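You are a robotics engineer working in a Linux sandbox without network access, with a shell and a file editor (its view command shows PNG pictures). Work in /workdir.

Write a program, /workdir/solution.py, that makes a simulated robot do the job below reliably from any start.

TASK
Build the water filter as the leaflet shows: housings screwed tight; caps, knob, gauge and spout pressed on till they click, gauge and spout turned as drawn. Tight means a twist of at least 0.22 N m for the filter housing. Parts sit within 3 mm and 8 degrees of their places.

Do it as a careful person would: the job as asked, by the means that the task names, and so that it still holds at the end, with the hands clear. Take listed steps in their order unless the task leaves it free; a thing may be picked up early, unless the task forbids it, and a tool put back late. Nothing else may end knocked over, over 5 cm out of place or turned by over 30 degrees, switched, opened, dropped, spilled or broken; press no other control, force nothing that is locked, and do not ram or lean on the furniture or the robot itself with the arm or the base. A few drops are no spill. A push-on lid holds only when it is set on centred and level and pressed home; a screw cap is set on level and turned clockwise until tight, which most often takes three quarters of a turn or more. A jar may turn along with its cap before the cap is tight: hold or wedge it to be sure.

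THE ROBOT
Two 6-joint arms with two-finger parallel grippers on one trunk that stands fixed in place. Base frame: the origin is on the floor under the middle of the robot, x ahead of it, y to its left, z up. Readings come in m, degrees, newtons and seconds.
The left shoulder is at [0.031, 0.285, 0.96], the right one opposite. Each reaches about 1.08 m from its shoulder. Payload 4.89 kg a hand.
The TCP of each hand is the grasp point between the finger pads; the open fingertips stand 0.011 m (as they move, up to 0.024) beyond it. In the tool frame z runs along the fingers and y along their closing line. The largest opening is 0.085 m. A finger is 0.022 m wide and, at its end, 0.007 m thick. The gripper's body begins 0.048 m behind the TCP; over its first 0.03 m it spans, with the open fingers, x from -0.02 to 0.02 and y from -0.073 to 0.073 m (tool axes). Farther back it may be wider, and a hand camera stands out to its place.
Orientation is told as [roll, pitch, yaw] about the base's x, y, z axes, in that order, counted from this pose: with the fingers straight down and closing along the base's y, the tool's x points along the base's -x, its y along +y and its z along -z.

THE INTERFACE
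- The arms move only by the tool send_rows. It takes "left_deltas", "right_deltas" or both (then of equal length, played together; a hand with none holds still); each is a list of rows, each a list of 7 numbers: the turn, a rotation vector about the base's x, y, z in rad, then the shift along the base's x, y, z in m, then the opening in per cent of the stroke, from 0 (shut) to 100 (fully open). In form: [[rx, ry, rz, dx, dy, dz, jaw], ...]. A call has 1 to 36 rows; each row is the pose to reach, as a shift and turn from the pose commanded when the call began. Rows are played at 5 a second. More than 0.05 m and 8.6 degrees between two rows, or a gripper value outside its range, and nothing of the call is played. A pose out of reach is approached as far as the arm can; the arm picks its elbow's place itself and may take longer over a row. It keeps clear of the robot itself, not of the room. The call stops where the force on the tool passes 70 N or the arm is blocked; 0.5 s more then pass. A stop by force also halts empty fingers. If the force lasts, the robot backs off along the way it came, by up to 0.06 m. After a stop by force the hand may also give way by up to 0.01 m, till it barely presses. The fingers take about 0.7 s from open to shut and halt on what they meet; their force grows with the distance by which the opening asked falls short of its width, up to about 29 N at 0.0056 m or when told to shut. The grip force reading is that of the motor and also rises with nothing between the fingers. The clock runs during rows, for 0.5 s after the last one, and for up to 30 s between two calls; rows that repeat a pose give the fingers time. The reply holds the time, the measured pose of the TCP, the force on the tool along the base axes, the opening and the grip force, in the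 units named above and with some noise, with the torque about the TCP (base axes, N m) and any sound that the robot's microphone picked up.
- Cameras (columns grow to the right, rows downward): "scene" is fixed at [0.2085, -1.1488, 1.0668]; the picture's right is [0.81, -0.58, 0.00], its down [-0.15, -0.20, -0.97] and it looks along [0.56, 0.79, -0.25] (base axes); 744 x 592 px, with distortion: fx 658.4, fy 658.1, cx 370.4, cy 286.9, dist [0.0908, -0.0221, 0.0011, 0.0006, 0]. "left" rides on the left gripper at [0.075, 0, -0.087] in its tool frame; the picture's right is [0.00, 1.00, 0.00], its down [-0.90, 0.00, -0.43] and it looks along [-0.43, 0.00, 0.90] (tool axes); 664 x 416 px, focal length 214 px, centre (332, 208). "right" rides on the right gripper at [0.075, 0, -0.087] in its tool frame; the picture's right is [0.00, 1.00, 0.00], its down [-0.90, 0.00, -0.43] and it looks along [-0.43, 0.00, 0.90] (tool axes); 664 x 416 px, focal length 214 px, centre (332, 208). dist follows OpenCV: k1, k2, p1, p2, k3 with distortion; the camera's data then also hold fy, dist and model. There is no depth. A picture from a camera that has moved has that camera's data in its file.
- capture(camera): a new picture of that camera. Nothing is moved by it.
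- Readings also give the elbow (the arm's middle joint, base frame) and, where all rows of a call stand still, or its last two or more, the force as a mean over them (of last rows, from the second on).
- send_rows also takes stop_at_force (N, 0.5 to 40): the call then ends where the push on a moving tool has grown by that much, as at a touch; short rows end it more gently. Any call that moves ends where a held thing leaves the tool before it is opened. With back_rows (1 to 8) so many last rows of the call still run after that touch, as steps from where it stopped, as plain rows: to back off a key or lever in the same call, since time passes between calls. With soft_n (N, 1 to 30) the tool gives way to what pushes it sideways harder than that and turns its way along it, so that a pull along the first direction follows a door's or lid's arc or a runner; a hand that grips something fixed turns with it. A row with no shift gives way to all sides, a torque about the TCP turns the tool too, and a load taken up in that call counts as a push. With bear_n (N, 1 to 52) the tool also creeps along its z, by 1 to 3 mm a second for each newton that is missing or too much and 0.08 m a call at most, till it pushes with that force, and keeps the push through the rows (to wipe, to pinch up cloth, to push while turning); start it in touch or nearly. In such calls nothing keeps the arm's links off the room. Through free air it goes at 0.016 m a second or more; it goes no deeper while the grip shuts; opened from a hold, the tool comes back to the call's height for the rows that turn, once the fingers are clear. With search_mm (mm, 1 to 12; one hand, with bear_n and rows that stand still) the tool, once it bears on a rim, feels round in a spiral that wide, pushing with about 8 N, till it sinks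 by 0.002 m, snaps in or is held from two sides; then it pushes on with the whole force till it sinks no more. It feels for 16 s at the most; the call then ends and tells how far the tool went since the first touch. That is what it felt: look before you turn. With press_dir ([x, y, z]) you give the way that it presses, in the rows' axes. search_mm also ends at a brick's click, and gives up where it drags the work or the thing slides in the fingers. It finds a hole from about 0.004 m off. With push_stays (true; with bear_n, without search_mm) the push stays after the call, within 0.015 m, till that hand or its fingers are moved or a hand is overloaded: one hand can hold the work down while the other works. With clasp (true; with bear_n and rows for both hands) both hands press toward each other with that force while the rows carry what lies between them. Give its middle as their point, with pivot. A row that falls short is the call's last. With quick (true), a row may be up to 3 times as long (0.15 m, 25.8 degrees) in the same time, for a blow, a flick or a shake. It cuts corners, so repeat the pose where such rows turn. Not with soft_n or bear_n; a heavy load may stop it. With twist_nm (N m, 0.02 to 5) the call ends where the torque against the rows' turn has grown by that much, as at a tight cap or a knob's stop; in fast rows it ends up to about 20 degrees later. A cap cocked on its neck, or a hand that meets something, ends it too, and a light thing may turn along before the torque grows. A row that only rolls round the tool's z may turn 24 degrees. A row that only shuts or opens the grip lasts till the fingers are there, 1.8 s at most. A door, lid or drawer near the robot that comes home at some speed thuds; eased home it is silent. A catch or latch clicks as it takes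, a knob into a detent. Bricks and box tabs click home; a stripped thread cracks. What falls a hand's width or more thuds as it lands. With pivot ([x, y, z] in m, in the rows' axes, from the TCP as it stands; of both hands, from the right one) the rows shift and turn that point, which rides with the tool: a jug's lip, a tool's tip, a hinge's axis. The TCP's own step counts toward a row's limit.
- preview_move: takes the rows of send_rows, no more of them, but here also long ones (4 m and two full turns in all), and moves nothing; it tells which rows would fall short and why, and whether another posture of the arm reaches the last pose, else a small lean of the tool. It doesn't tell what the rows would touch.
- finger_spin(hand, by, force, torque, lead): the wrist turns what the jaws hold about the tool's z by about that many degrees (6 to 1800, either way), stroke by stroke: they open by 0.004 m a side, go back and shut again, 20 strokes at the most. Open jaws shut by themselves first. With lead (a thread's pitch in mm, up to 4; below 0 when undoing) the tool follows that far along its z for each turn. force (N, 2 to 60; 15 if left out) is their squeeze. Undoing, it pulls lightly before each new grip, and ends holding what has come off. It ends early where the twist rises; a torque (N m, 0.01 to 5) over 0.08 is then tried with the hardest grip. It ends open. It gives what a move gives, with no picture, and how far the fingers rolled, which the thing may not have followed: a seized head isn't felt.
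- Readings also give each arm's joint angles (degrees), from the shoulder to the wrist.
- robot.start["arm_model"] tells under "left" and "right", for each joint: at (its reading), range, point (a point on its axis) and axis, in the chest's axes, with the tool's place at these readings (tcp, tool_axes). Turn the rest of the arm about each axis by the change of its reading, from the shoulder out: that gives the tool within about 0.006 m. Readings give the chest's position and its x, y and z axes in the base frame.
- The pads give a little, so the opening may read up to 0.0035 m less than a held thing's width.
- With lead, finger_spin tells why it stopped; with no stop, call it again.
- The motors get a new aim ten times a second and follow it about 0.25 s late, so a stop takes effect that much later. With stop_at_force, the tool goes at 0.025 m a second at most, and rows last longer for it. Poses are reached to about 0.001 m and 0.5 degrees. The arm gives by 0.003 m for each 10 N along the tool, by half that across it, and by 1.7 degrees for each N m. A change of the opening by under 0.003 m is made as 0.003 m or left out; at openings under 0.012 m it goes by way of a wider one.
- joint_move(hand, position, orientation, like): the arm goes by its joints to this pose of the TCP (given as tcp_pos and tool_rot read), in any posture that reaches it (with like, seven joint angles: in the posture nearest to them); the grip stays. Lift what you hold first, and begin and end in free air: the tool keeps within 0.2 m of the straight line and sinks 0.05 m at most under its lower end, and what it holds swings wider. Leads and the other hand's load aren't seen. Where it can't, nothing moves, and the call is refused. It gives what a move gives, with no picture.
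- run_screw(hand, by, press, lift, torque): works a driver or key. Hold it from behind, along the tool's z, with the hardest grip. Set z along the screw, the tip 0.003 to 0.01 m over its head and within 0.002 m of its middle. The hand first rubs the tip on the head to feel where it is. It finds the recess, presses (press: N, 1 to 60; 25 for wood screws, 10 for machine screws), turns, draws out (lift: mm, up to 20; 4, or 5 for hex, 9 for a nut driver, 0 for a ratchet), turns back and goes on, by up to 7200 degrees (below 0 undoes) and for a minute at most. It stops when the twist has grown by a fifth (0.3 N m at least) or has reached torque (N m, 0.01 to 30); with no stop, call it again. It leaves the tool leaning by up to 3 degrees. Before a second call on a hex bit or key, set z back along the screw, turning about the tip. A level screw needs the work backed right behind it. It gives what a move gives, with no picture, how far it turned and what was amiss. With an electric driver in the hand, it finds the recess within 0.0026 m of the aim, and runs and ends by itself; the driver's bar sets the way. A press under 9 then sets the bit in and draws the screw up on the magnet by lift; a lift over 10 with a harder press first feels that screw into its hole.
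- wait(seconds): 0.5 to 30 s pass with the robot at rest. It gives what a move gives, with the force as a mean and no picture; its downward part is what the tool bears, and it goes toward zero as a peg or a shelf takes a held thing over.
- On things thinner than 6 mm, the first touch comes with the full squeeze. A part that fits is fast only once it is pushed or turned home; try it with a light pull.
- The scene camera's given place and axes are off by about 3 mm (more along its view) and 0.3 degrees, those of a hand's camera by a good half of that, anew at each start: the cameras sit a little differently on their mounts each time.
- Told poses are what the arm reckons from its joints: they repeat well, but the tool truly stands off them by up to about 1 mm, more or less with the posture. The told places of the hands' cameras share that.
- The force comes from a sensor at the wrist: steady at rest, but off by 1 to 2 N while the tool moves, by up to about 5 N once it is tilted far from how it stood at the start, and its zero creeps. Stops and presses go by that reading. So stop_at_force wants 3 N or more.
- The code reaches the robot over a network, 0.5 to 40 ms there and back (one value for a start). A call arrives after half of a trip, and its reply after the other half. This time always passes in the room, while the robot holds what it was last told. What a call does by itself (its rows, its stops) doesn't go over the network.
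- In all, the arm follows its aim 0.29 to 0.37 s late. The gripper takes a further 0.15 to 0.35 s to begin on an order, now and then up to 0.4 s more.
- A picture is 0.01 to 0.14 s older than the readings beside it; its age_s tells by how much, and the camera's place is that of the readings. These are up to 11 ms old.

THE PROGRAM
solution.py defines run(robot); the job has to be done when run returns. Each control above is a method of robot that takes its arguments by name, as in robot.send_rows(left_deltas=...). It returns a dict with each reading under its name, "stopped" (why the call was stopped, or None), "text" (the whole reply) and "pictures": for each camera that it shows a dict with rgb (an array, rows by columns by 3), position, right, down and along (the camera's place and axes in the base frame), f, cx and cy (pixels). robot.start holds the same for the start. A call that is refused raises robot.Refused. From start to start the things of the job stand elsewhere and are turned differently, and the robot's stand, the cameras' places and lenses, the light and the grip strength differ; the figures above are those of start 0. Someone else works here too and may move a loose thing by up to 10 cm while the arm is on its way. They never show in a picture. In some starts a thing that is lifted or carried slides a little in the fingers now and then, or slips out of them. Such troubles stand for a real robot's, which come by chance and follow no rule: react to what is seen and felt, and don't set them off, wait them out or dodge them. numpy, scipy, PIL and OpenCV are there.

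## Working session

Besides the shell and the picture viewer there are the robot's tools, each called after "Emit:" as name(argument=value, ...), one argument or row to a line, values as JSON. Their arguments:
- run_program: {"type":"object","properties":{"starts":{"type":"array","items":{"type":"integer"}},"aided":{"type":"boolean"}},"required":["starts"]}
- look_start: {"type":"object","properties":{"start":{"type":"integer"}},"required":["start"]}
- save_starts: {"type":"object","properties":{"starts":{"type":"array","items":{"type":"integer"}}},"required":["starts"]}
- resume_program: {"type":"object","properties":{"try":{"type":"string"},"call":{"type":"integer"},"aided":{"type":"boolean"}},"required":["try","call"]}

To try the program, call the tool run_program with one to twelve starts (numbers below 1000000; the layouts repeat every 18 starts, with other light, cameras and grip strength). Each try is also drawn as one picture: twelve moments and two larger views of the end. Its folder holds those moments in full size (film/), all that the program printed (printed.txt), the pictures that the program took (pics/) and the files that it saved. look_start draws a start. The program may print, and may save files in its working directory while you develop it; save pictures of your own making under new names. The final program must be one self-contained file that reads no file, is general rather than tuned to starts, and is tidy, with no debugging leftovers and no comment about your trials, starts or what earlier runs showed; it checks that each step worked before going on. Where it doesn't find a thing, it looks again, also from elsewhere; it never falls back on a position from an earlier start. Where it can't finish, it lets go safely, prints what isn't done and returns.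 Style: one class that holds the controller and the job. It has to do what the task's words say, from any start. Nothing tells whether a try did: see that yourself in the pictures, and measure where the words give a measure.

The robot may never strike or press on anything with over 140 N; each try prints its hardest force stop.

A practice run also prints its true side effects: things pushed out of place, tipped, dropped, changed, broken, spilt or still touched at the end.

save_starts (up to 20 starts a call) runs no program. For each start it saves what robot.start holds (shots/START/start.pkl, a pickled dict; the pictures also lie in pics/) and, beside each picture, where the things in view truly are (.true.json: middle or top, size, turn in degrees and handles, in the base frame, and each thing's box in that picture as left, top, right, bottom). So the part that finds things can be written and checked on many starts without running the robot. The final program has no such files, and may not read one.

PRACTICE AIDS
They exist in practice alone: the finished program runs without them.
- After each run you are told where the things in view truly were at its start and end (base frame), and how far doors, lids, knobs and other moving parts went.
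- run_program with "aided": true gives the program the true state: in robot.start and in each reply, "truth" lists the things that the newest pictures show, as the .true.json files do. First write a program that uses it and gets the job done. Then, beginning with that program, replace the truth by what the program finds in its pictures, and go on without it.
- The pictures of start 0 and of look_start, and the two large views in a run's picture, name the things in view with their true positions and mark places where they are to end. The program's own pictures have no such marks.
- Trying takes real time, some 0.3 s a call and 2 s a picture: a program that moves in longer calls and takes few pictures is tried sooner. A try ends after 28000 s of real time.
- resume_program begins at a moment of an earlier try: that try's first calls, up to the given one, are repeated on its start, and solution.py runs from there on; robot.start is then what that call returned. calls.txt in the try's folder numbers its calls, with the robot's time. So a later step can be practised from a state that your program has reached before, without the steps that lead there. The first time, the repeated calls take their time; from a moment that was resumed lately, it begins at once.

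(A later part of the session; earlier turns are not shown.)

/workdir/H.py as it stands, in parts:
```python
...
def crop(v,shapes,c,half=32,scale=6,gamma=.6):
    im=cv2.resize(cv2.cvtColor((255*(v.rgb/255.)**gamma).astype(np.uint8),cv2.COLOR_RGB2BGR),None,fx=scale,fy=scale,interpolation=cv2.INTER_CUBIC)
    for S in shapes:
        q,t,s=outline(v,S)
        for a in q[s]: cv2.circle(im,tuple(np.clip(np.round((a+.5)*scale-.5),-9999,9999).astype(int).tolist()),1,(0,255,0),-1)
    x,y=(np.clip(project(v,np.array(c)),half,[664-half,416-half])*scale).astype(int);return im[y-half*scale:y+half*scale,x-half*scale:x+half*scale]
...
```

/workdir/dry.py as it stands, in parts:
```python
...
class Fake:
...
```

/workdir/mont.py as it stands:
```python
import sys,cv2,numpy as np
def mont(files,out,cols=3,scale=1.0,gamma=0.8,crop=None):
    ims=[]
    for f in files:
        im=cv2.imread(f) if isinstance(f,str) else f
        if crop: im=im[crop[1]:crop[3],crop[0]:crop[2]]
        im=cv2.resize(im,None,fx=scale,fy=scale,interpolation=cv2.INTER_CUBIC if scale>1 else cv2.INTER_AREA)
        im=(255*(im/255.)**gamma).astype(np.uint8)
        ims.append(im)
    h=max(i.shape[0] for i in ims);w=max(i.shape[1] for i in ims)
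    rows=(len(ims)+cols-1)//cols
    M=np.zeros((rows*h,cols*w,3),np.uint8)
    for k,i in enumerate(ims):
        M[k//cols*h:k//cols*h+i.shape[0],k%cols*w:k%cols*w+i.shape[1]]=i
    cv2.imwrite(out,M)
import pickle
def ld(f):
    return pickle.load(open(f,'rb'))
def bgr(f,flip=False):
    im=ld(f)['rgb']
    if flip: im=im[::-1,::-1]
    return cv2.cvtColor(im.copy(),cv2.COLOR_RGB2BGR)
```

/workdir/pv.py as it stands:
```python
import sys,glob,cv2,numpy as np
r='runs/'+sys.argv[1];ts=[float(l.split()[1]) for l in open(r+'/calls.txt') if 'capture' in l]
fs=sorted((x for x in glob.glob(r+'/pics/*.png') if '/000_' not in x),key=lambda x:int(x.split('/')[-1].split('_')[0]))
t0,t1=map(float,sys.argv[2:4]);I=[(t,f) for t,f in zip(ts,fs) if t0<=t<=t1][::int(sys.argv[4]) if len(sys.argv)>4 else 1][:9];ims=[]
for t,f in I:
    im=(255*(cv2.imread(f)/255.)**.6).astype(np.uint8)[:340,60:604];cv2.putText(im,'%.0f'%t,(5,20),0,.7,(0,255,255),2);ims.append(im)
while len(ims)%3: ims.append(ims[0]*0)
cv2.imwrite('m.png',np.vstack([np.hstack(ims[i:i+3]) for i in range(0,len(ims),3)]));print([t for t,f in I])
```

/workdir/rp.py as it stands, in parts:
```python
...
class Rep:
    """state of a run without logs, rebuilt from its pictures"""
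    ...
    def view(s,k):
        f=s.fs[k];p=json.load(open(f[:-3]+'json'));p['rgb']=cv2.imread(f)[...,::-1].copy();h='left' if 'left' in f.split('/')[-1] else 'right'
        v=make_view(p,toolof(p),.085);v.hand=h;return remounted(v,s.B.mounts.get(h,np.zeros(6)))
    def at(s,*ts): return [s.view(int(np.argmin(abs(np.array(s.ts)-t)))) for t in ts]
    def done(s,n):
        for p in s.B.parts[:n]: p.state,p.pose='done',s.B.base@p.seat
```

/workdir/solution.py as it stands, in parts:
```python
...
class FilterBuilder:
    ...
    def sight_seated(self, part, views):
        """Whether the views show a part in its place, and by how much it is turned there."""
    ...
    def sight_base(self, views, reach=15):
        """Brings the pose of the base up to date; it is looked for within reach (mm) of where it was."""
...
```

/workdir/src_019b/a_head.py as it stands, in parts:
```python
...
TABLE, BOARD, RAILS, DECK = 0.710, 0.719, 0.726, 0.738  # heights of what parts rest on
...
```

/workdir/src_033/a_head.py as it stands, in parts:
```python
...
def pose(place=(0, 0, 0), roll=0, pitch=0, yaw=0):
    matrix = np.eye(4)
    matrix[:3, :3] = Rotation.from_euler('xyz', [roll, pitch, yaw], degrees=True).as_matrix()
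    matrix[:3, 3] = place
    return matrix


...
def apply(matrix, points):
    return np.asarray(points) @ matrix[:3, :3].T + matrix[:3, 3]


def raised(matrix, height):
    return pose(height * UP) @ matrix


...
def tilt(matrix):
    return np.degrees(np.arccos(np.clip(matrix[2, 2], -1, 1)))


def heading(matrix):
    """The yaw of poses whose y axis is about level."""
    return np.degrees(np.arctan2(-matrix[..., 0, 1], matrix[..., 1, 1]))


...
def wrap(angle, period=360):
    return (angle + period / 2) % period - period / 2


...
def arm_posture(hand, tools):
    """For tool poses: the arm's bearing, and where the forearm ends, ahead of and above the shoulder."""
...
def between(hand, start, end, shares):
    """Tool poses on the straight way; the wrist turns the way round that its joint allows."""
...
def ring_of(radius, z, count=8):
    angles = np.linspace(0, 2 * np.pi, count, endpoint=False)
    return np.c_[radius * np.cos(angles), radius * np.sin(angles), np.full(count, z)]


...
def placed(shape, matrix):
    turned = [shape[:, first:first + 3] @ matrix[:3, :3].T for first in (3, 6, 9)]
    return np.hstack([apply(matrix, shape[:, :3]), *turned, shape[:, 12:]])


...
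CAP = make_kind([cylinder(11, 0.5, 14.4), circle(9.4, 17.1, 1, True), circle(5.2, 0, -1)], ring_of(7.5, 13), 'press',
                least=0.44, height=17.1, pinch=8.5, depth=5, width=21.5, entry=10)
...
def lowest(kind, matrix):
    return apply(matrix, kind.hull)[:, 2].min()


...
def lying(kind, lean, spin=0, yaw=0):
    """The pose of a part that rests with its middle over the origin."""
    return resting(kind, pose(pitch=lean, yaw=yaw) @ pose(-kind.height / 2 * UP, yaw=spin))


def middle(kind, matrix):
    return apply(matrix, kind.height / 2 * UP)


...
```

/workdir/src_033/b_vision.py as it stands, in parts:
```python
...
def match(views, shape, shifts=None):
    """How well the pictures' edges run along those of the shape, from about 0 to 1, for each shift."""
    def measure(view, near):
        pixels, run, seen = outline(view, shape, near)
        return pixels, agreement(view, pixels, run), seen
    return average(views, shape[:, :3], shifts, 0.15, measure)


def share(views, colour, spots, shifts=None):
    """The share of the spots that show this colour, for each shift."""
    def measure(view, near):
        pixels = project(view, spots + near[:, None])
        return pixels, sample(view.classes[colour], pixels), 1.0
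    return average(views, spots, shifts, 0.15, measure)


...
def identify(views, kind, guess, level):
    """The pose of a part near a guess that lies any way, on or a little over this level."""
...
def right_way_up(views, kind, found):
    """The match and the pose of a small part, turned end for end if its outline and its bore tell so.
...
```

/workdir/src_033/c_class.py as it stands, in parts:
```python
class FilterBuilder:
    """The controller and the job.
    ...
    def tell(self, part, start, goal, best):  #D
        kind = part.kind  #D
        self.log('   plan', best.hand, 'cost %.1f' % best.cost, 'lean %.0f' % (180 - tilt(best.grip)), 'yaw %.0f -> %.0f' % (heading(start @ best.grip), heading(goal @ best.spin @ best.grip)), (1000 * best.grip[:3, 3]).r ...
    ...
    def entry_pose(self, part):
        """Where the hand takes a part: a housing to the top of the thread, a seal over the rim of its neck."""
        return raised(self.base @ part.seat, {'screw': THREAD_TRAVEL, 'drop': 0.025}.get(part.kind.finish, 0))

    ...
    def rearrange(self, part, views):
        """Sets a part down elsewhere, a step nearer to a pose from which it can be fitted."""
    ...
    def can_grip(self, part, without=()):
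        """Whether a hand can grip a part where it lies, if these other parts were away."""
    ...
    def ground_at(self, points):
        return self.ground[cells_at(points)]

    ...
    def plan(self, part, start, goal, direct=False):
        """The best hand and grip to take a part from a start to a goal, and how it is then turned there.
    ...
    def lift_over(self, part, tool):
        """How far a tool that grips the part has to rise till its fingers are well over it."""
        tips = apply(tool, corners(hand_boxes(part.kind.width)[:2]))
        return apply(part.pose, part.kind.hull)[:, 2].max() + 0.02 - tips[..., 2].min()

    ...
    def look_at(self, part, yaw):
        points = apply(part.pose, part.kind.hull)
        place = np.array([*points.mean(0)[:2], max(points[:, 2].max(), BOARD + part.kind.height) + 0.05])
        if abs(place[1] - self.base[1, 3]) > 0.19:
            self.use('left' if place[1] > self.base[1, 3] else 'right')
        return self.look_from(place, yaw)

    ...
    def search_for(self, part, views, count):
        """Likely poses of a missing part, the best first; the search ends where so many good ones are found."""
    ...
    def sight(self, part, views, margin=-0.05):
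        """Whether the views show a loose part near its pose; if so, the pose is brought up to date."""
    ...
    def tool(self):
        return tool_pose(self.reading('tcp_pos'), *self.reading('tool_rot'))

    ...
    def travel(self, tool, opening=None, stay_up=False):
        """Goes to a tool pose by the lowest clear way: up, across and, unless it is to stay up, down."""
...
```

View /workdir/m_end.png

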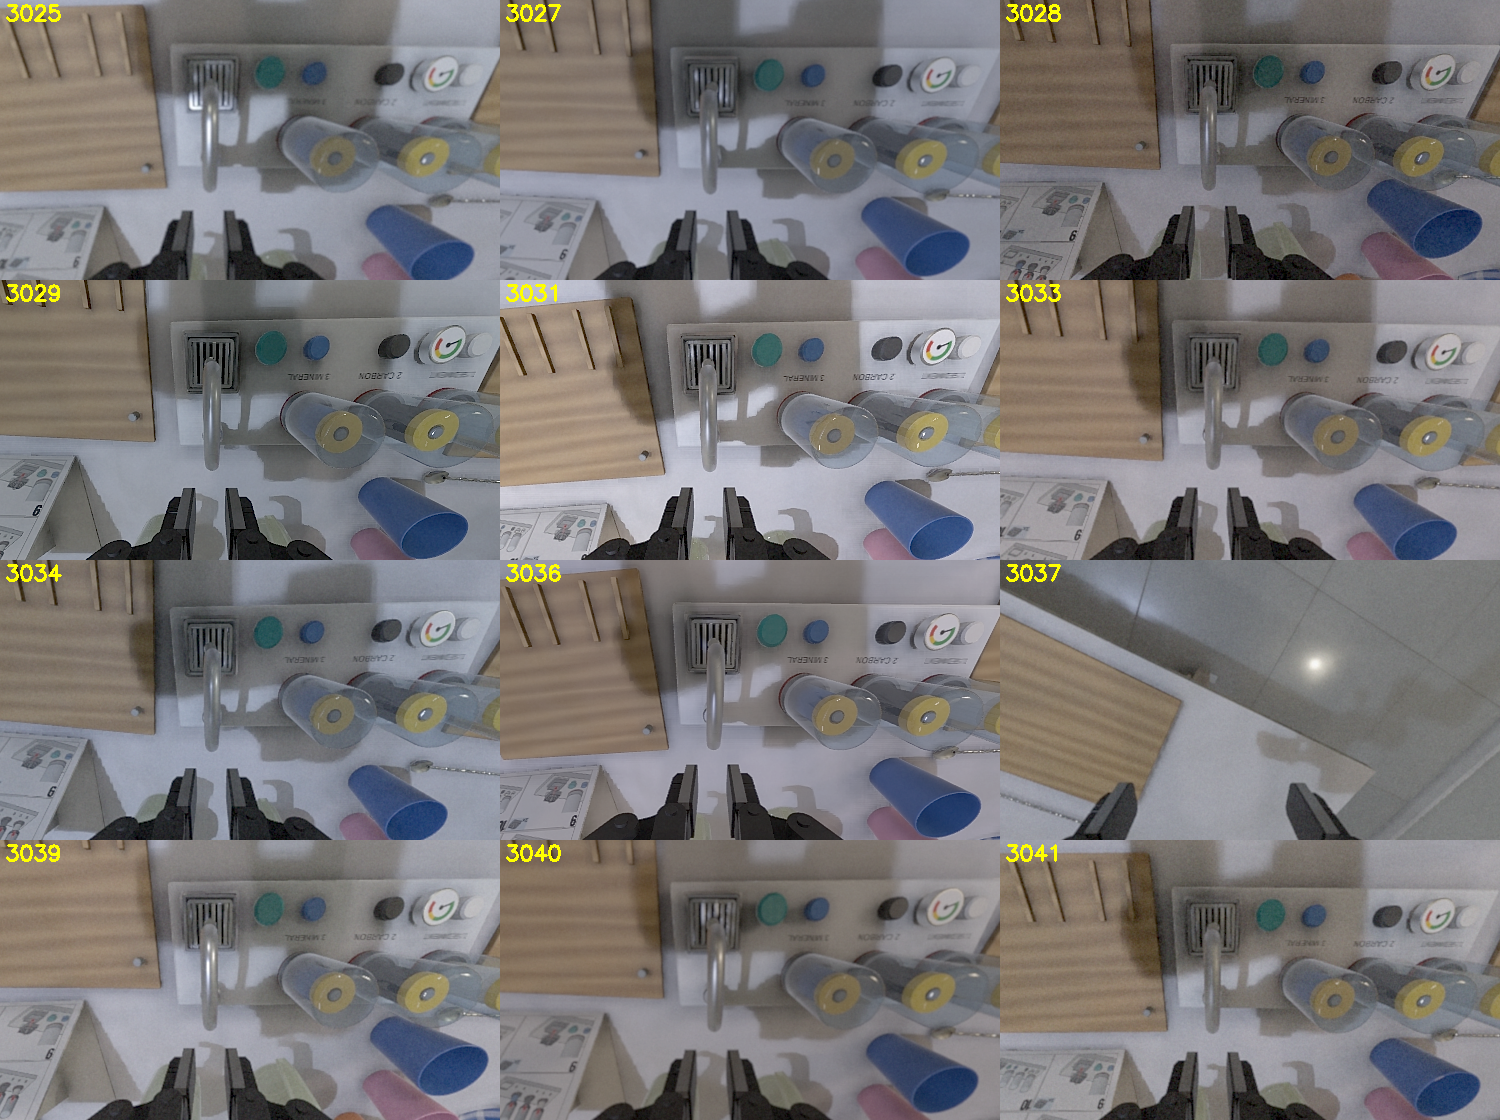

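```bash
cd /workdir && python3 pv.py 033_start3037 900 1020 2 && cp m.png m1.png; sed -n 393,432p runs/033_start3037/calls.txt | cut -c1-150 | grep -v "capture" | head -30; cat rp.py | head -50
```

```text
[906.0, 917.1, 925.8, 948.5, 972.1, 982.5, 990.0, 1011.0, 1019.8]
393 892.7 s send_rows
394 895.0 s send_rows
395 896.5 s send_rows
396 897.9 s send_rows
397 899.9 s send_rows
398 902.8 s send_rows
399 904.7 s send_rows
400 906.0 s send_rows
402 910.1 s send_rows
404 917.1 s send_rows
406 921.5 s send_rows
408 925.8 s send_rows
410 943.9 s send_rows
412 948.4 s send_rows
414 953.0 s send_rows
415 957.5 s send_rows
417 966.0 s send_rows
418 972.1 s send_rows
420 974.8 s send_rows
421 978.5 s send_rows
423 982.4 s send_rows
425 985.5 s send_rows
427 990.0 s send_rows
429 994.6 s send_rows
430 999.1 s send_rows
432 1006.6 s send_rows
from H import *
class Rep:
    """state of a run without logs, rebuilt from its pictures"""
    def __init__(s,r):
        r='/workdir/runs/'+r;s.ts=[float(l.split()[1]) for l in open(r+'/calls.txt') if 'capture' in l]
        s.fs=sorted((x for x in glob.glob(r+'/pics/*.png') if '/000_' not in x),key=lambda x:int(x.split('/')[-1].split('_')[0]));s.k=0
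        B=s.B=FilterBuilder(Record(start={}));B.log=lambda *a:None;B.truth=None;B.note=lambda *a:None
        B.travel=lambda *a:None;B.use=lambda h:setattr(B,'hand',h)
        def look(): s.k+=1;return s.view(s.k-1)
        B.look=look;os.chdir('/workdir/tmpd')
        f=r+'/state.pkl'
        if not os.path.exists(f):
            B.get_bearings();pickle.dump(({n:getattr(B,n) for n in('base','back','homes','rails','mounts','tops','ground')},[p.pose for p in B.parts]),open(f,'wb'))
        d,P=ld(f);vars(B).update(d)
        for p,T in zip(B.parts,P): p.pose=p.home=T
        B.log=lambda *a:print(*a)
    def view(s,k):
        f=s.fs[k];p=json.load(open(f[:-3]+'json'));p['rgb']=cv2.imread(f)[...,::-1].copy();h='left' if 'left' in f.split('/')[-1] else 'right'
        v=make_view(p,toolof(p),.085);v.hand=h;return remounted(v,s.B.mounts.get(h,np.zeros(6)))
    def at(s,*ts): return [s.view(int(np.argmin(abs(np.array(s.ts)-t)))) for t in ts]
    def done(s,n):
        for p in s.B.parts[:n]: p.state,p.pose='done',s.B.base@p.seat
```

View /workdir/m1.png

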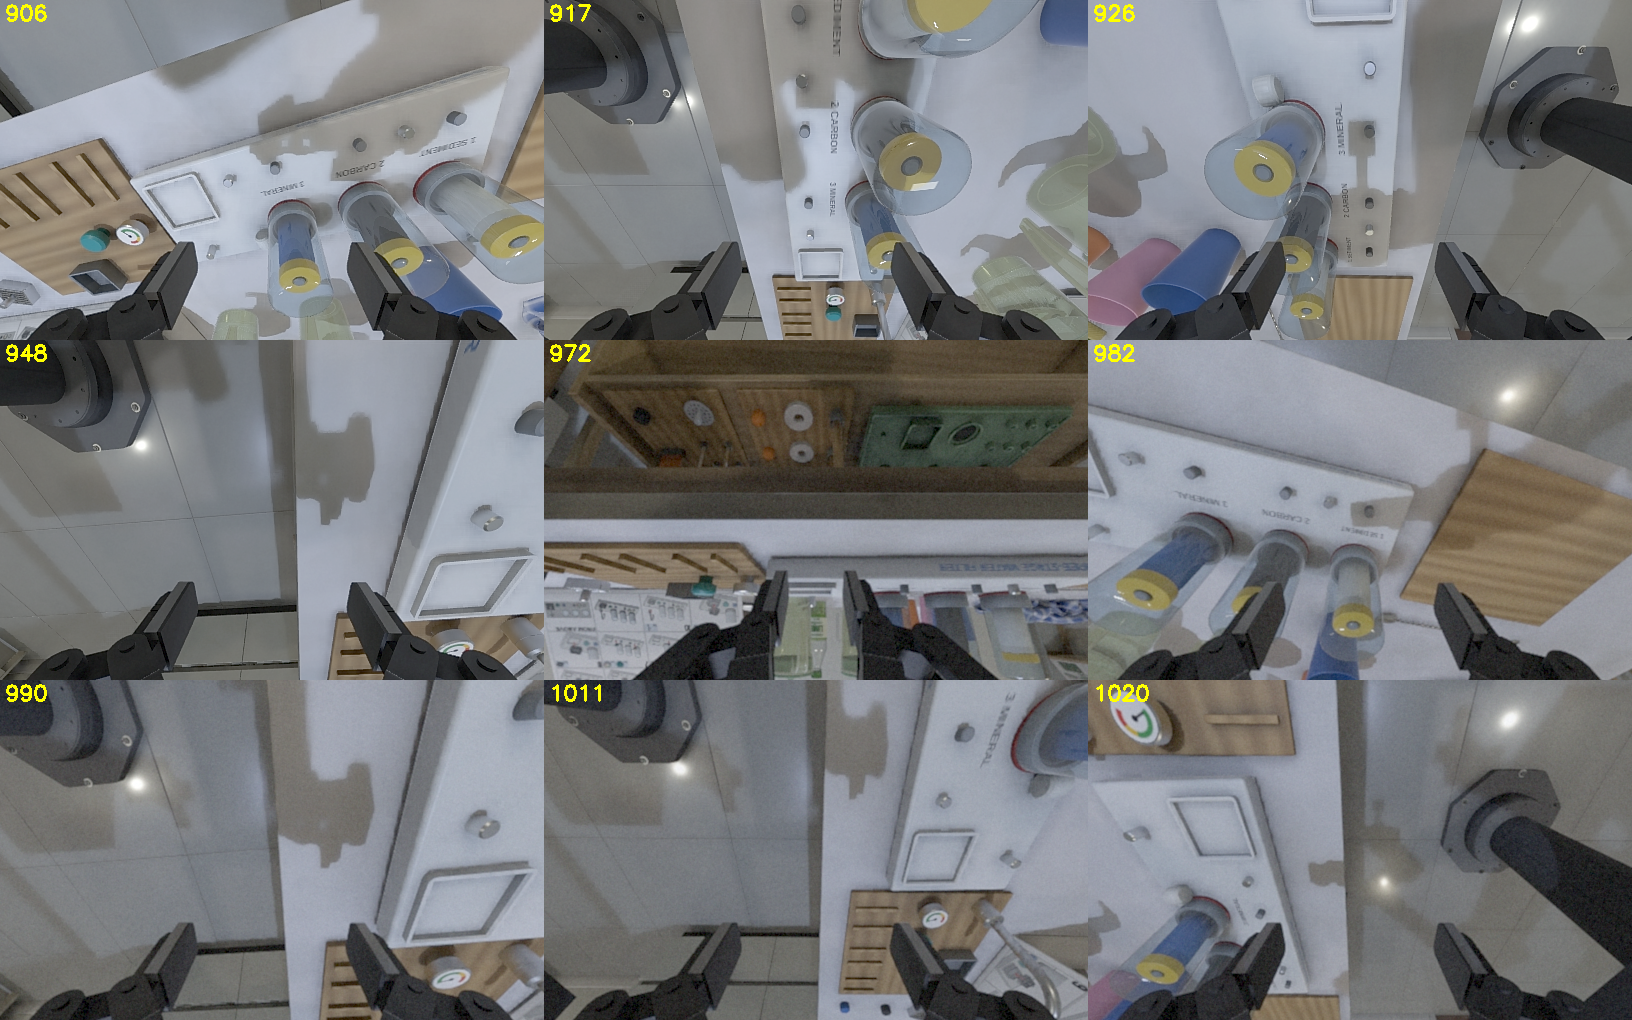

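```bash
cd /workdir && cat > t49.py <<'EOF'
from rp import *
R=Rep('033_start3037');B=R.B;R.done(12);p=B.parts[12];p.pose=None
def note(tag,part,score,matrix,*a): print('  ',tag,'%.2f'%score,(1000*middle(part.kind,matrix)).round(),'tilt %.0f'%tilt(matrix))
B.note=note
V1=R.at(917.1,921.5,925.8);print([v.place.round(3) for v in V1])
p.left_at=np.array([*np.mean([v.place for v in V1[::2]],0)[:2],.85]);p.radius=.17
f=B.search_for(p,V1,1)
V2=R.at(943.9,948.5,957.5)
p.pose=identify(V2,CAP,f[0],B.ground_at(middle(CAP,f[0])+ring_of(.02,0)).min());print(B.sight(p,V2),lowest(CAP,p.pose))
F=p.pose
# the true cap
for name,VV in (('first',V1),('second',R.at(1011,1015.4,1019.8))):
    T=identify(VV,CAP,pose([.822,-.172,.7405]),DECK);s,T=right_way_up(VV,CAP,T);print(name,s,middle(CAP,T),tilt(T),[match([v],placed(CAP.shape,T)) for v in VV],share(VV,'white',apply(T,CAP.spots)))
cv2.imwrite('/workdir/m.png',np.vstack([np.hstack([crop(v,[placed(CAP.shape,F)],middle(CAP,F),36,5) for v in V2]),np.hstack([crop(v,[placed(CAP.shape,T)],middle(CAP,T),36,5) for v in V1])]))
p.pose=T;print('grip',B.can_grip(p))
EOF
time python3 t49.py; python3 pv.py 033_start3040 1 1 >/dev/null 2>&1
```

```text
[array([0.75, 0.  , 0.95]), array([ 0.65, -0.1 ,  0.95]), array([ 0.75, -0.2 ,  0.95])]
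   search white cap [(0.26, 153, [611.0, -216.0, 722.0])]
      ways [(np.float64(0.49), np.float64(0.33), np.float64(-0.07), 96), (np.float64(0.4), np.float64(0.15), np.float64(-0.63), 84)]
   sight3 0.49 [ 621. -240.  719.] tilt 96
True 0.7079699393520948
first 0.27247447499912747 [ 0.81 -0.18  0.78] 90.17501367420262 [array([0.42]), array([-0.03]), array([0.24])] [0.68]
second 0.2898406033492207 [ 0.82 -0.17  0.75] 90.00000000000001 [array([0.31]), array([0.26]), array([0.2])] [0.75]
grip True
real	0m55.519s
user	0m55.707s
sys	0m0.398s
```

View /workdir/m.png

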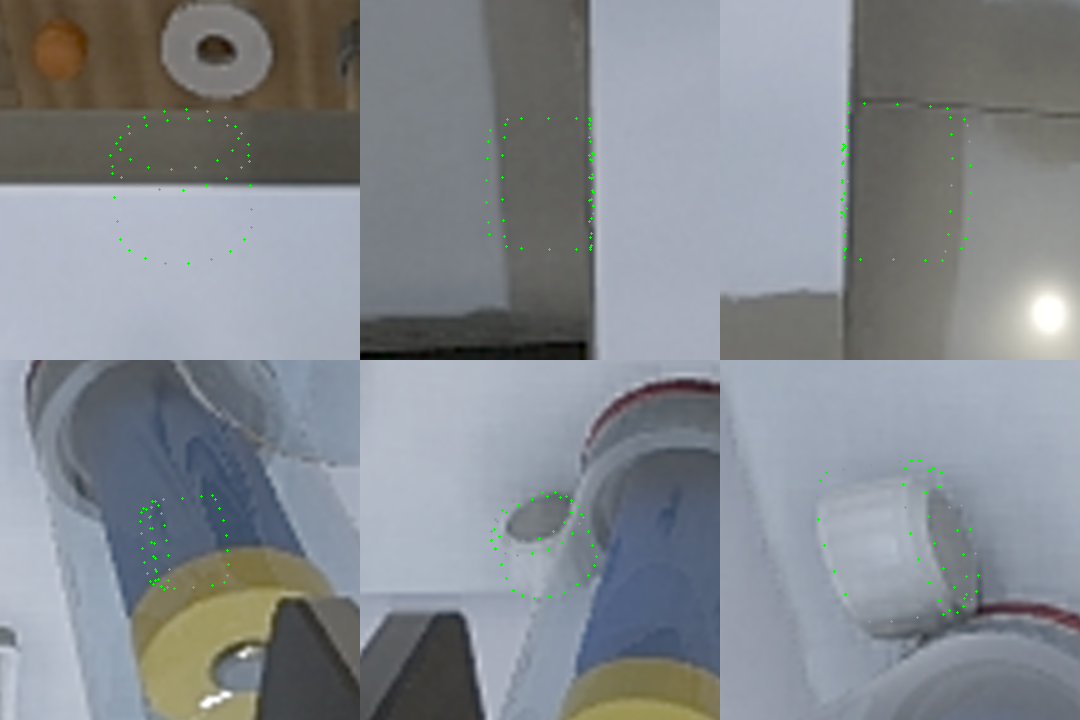

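```bash
cd /workdir && cat > t50.py <<'EOF'
from dry import *
import H
from rp import Rep
R=Rep('033_start3040');S=R.B
F=Fake();B=FilterBuilder(F);B.log=lambda *a:print(*a) if any(w in str(a[0]) for w in ('plan','SETB','rearr','leg')) else None;B.note=lambda *a:None;B.truth=None
for n in ('base','back','homes','rails','mounts','tops','ground'): setattr(B,n,getattr(S,n))
for p,q in zip(B.parts,S.parts): p.pose=p.home=q.pose
for p in B.parts[:14]: p.state,p.pose='done',B.base@p.seat
p=F.part=B.parts[14];print(middle(CAP,p.pose),B.back);B.hand='right'
for yaw in (0,50):
    B.liked_yaw=yaw;plan=B.plan(p,p.pose,B.entry_pose(p),True)
    if not plan: print('no direct');continue
    B.tell(p,p.pose,B.entry_pose(p),plan)
    a,b=p.pose@plan.grip,B.entry_pose(p)@plan.spin@plan.grip
    way=between(plan.hand,raised(a,.025),raised(b,.022),np.linspace(0,1,12))[0];be,ah,ab=arm_posture(plan.hand,way)
    print('span',np.hypot(ah,ab).round(3).tolist(),'above',ab.round(3).tolist(),'twist',wrap(heading(way)-be).round().tolist())
EOF
time python3 t50.py; awk '$2>900 && $2<1300' runs/033_start3040/calls.txt | grep capture | awk '{printf "%s ",$2}'; python3 pv.py 033_start3040 1010 1200 2
```

```text
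[ 0.85 -0.6   0.72] 0.922330521510792
   plan right cost 1.9 lean 5 yaw 60 -> -37 [-0.8 -1.5 27.8] gaps 41 9
span [0.691, 0.672, 0.655, 0.641, 0.631, 0.623, 0.619, 0.618, 0.62, 0.626, 0.635, 0.647] above [0.043, 0.044, 0.044, 0.045, 0.046, 0.048, 0.049, 0.051, 0.054, 0.057, 0.06, 0.064] twist [84.0, 72.0, 61.0, 49.0, 37.0, 24.0, 12.0, -0.0, -13.0, -25.0, -37.0, -50.0]
   plan right cost 1.4 lean 5 yaw 60 -> 43 [-0.8 -1.5 27.8] gaps 41 9
span [0.691, 0.675, 0.66, 0.648, 0.638, 0.63, 0.625, 0.622, 0.622, 0.625, 0.63, 0.638] above [0.043, 0.045, 0.047, 0.048, 0.05, 0.051, 0.053, 0.055, 0.056, 0.058, 0.06, 0.062] twist [84.0, 80.0, 75.0, 71.0, 66.0, 62.0, 57.0, 52.0, 47.0, 42.0, 37.0, 32.0]
934.6 940.7 944.1 958.7 969.5 979.6 983.9 1000.3 1011.1 1020.2 1024.8 1034.0 1063.1 1067.1 1073.5 1078.2 1087.2 1114.1 1118.3 1124.7 1129.3 1138.4 1166.2 1170.5 1176.8 1181.4 1190.5 1212.9 1228.0 1238.9 1243.5 1252.6 1265.2 1278.7 1290.2 1294.8 [1011.1, 1024.8, 1063.1, 1073.5, 1087.2, 1118.3, 1129.3, 1166.2, 1176.8]
real	0m23.968s
user	0m24.369s
sys	0m0.437s
```

View /workdir/m.png

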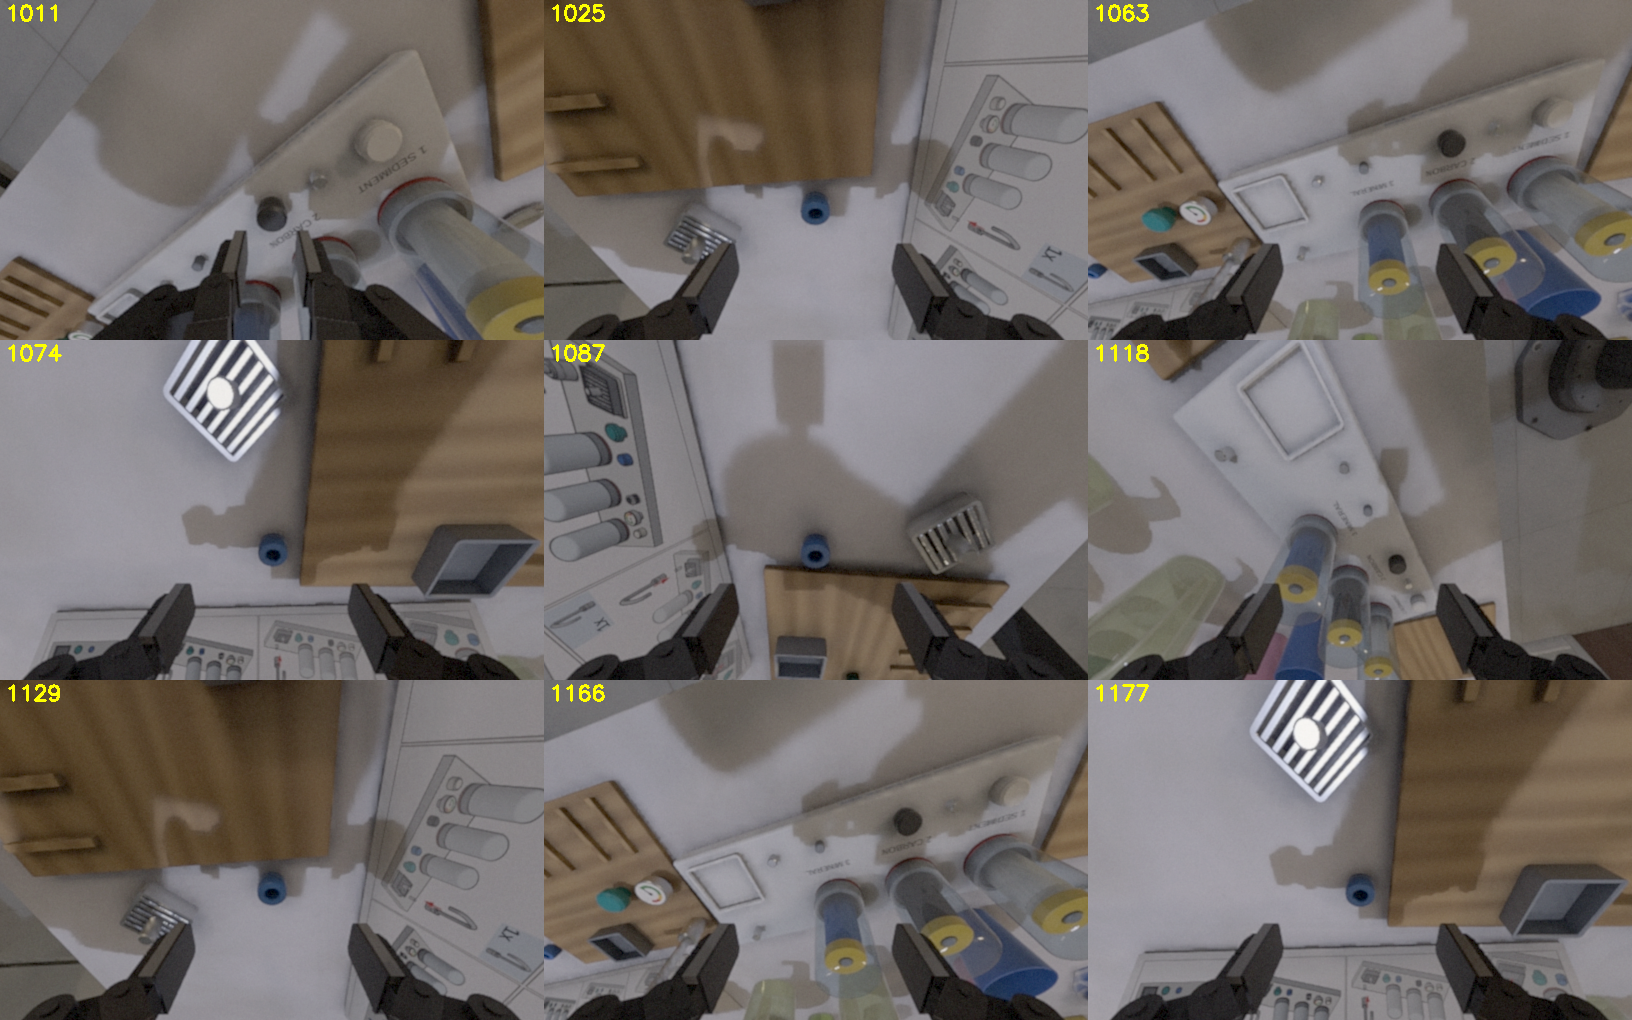

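```bash
cd /workdir && cat > t51.py <<'EOF'
from dry import *
import H
from rp import Rep
R=Rep('033_start3040');S=R.B
def setup():
    F=Fake();B=FilterBuilder(F);B.log=lambda *a:print(*a) if any(w in str(a[0]) for w in ('plan','SETB','rearr')) else None;B.note=lambda *a:None;B.truth=None
    for n in ('base','back','homes','rails','mounts','tops','ground'): setattr(B,n,getattr(S,n))
    for p,q in zip(B.parts,S.parts): p.pose=p.home=q.pose
    for p in B.parts[:14]: p.state,p.pose='done',B.base@p.seat
    p=F.part=B.parts[14];B.hand='right';B.look=lambda:None
    p.pose=pose([*middle(CAP,p.pose)[:2],TABLE])@lying(CAP,180);return B,p
for yaw in (0,50):
    B,p=setup();B.liked_yaw=yaw;B.look_at(p,95)
    def pick(part,plan,views):
        t=part.pose@plan.grip;t=raised(t,B.lift_over(part,t));now=B.tool()
        way=between(plan.hand,now,t,np.linspace(0,1,12))[0];be,ah,ab=arm_posture(plan.hand,way)
        print(t[:3,3],'span',np.hypot(ah,ab).round(3).tolist(),'above',ab.round(3).tolist(),'twist',wrap(heading(way)-be).round().tolist())
        B.travel(t,.03);print('ok');raise RuntimeError('done')
    B.pick=pick
    try: B.rearrange(p,[])
    except RuntimeError as e: print(e)
EOF
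time python3 t51.py
```

```text
   rearrange 90 [ 0.79 -0.52  0.73] -60 6
   plan right cost 10.6 lean 125 yaw -90 -> -60 [ -0.  -16.6  -8.6] gaps 28 20
[ 0.85 -0.61  0.77] span [0.718, 0.703, 0.705, 0.721, 0.749, 0.783, 0.817, 0.844, 0.858, 0.855, 0.833, 0.793] above [0.072, 0.066, 0.064, 0.066, 0.071, 0.075, 0.077, 0.074, 0.066, 0.053, 0.035, 0.012] twist [120.0, 102.0, 84.0, 65.0, 48.0, 31.0, 15.0, 0.0, -14.0, -28.0, -41.0, -55.0]
SETB way [[ 0.09 -1.   -0.02  0.79]
 [-0.98 -0.09  0.17 -0.59]
 [-0.17  0.   -0.98  1.06]
 [ 0.    0.    0.    1.  ]] [[-0.    1.   -0.    0.73]
 [ 0.57  0.    0.82 -0.58]
 [ 0.82  0.   -0.57  1.06]
 [ 0.    0.    0.    1.  ]] [[-26.32 -23.46 -20.8  -21.19 -25.07 -31.39 -38.63]
 [  0.65   0.63   0.65   0.7    0.74   0.74   0.67]
 [  0.35   0.34   0.35   0.36   0.36   0.34   0.3 ]]
there is no way for the arm
   rearrange 90 [ 0.79 -0.54  0.73] 90 6
   plan right cost 9.0 lean 145 yaw 50 -> -90 [  8.6 -10.3 -10.7] gaps 24 18
[ 0.84 -0.61  0.77] span [0.718, 0.717, 0.715, 0.711, 0.706, 0.7, 0.692, 0.683, 0.673, 0.662, 0.65, 0.638] above [0.072, 0.07, 0.067, 0.064, 0.059, 0.054, 0.048, 0.041, 0.033, 0.024, 0.015, 0.004] twist [120.0, 117.0, 114.0, 110.0, 107.0, 104.0, 100.0, 97.0, 94.0, 90.0, 87.0, 83.0]
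ok
done
real	0m37.445s
user	0m37.305s
sys	0m0.073s
```

```bash
cd /workdir && cat > t52.py <<'EOF'
from rp import *
for s in sys.argv[1:]:
    R=Rep('033_start'+s);B=R.B;R.done(20);B.log=lambda *a:None
    v=R.view(len(R.fs)-1);B.sight_base([v]);out=[]
    for n in (14,15,16,19):
        p=B.parts[n];got={}
        B.note=lambda tag,part,score,m,*a:got.update(score=score,m=m)
        ok,askew=B.sight_seated(p,[v]);L=inv(B.base@p.seat)@got['m']
        out.append('%s %.1fmm tilt%.0f yaw%+.1f (%.2f)'%(p.name,1000*norm(L[:3,3]),tilt(L),askew,got['score']))
    print(s,' | '.join(out),flush=True)
EOF
(python3 t52.py 3025 3027 3028 3029 3031 3040 > o1.txt 2>&1 & python3 t52.py 3033 3034 3036 3039 3041 > o2.txt 2>&1; wait); cat o1.txt o2.txt; cmp solution.py runs/033_start3041/solution.py && cmp solution.py final_033.py && echo "solution.py is the file that was run"
```

```text
3025 blue cap 0.5mm tilt0 yaw+0.0 (0.57) | gauge 0.3mm tilt0 yaw+1.0 (0.51) | knob 1.0mm tilt1 yaw+0.0 (0.58) | spout 0.5mm tilt0 yaw+0.5 (0.34)
3027 blue cap 0.4mm tilt0 yaw+0.0 (0.68) | gauge 0.1mm tilt0 yaw+1.0 (0.55) | knob 0.3mm tilt0 yaw+0.0 (0.62) | spout 1.0mm tilt0 yaw+0.6 (0.41)
3028 blue cap 0.8mm tilt1 yaw+0.0 (0.62) | gauge 0.7mm tilt0 yaw+1.0 (0.49) | knob 0.2mm tilt0 yaw+0.0 (0.50) | spout 0.6mm tilt0 yaw+0.2 (0.41)
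3029 blue cap 0.3mm tilt0 yaw+0.0 (0.68) | gauge 0.4mm tilt1 yaw-0.0 (0.61) | knob 0.3mm tilt1 yaw+0.0 (0.60) | spout 0.7mm tilt0 yaw-1.0 (0.42)
3031 blue cap 0.2mm tilt0 yaw+0.0 (0.67) | gauge 0.4mm tilt1 yaw+1.0 (0.62) | knob 0.2mm tilt0 yaw+0.0 (0.61) | spout 0.6mm tilt0 yaw-0.1 (0.44)
3040 blue cap 0.2mm tilt1 yaw+0.0 (0.68) | gauge 0.5mm tilt0 yaw+1.0 (0.56) | knob 0.4mm tilt0 yaw+0.0 (0.62) | spout 0.2mm tilt0 yaw-1.0 (0.37)
3033 blue cap 0.3mm tilt0 yaw+0.0 (0.63) | gauge 0.2mm tilt0 yaw-2.0 (0.55) | knob 0.3mm tilt0 yaw+0.0 (0.59) | spout 1.0mm tilt0 yaw+1.1 (0.37)
3034 blue cap 0.6mm tilt0 yaw+0.0 (0.67) | gauge 0.5mm tilt0 yaw+0.0 (0.55) | knob 0.2mm tilt0 yaw+0.0 (0.61) | spout 0.3mm tilt0 yaw-1.7 (0.37)
3036 blue cap 0.5mm tilt1 yaw+0.0 (0.69) | gauge 0.2mm tilt0 yaw-3.0 (0.61) | knob 0.2mm tilt0 yaw+0.0 (0.65) | spout 0.7mm tilt0 yaw-0.9 (0.43)
3039 blue cap 0.3mm tilt0 yaw+0.0 (0.60) | gauge 0.4mm tilt0 yaw+2.0 (0.53) | knob 0.2mm tilt0 yaw+0.0 (0.57) | spout 0.8mm tilt0 yaw-0.0 (0.40)
3041 blue cap 0.2mm tilt1 yaw+0.0 (0.64) | gauge 0.3mm tilt0 yaw+3.0 (0.51) | knob 0.2mm tilt0 yaw+0.0 (0.60) | spout 0.9mm tilt0 yaw+1.0 (0.39)
solution.py is the file that was run
```

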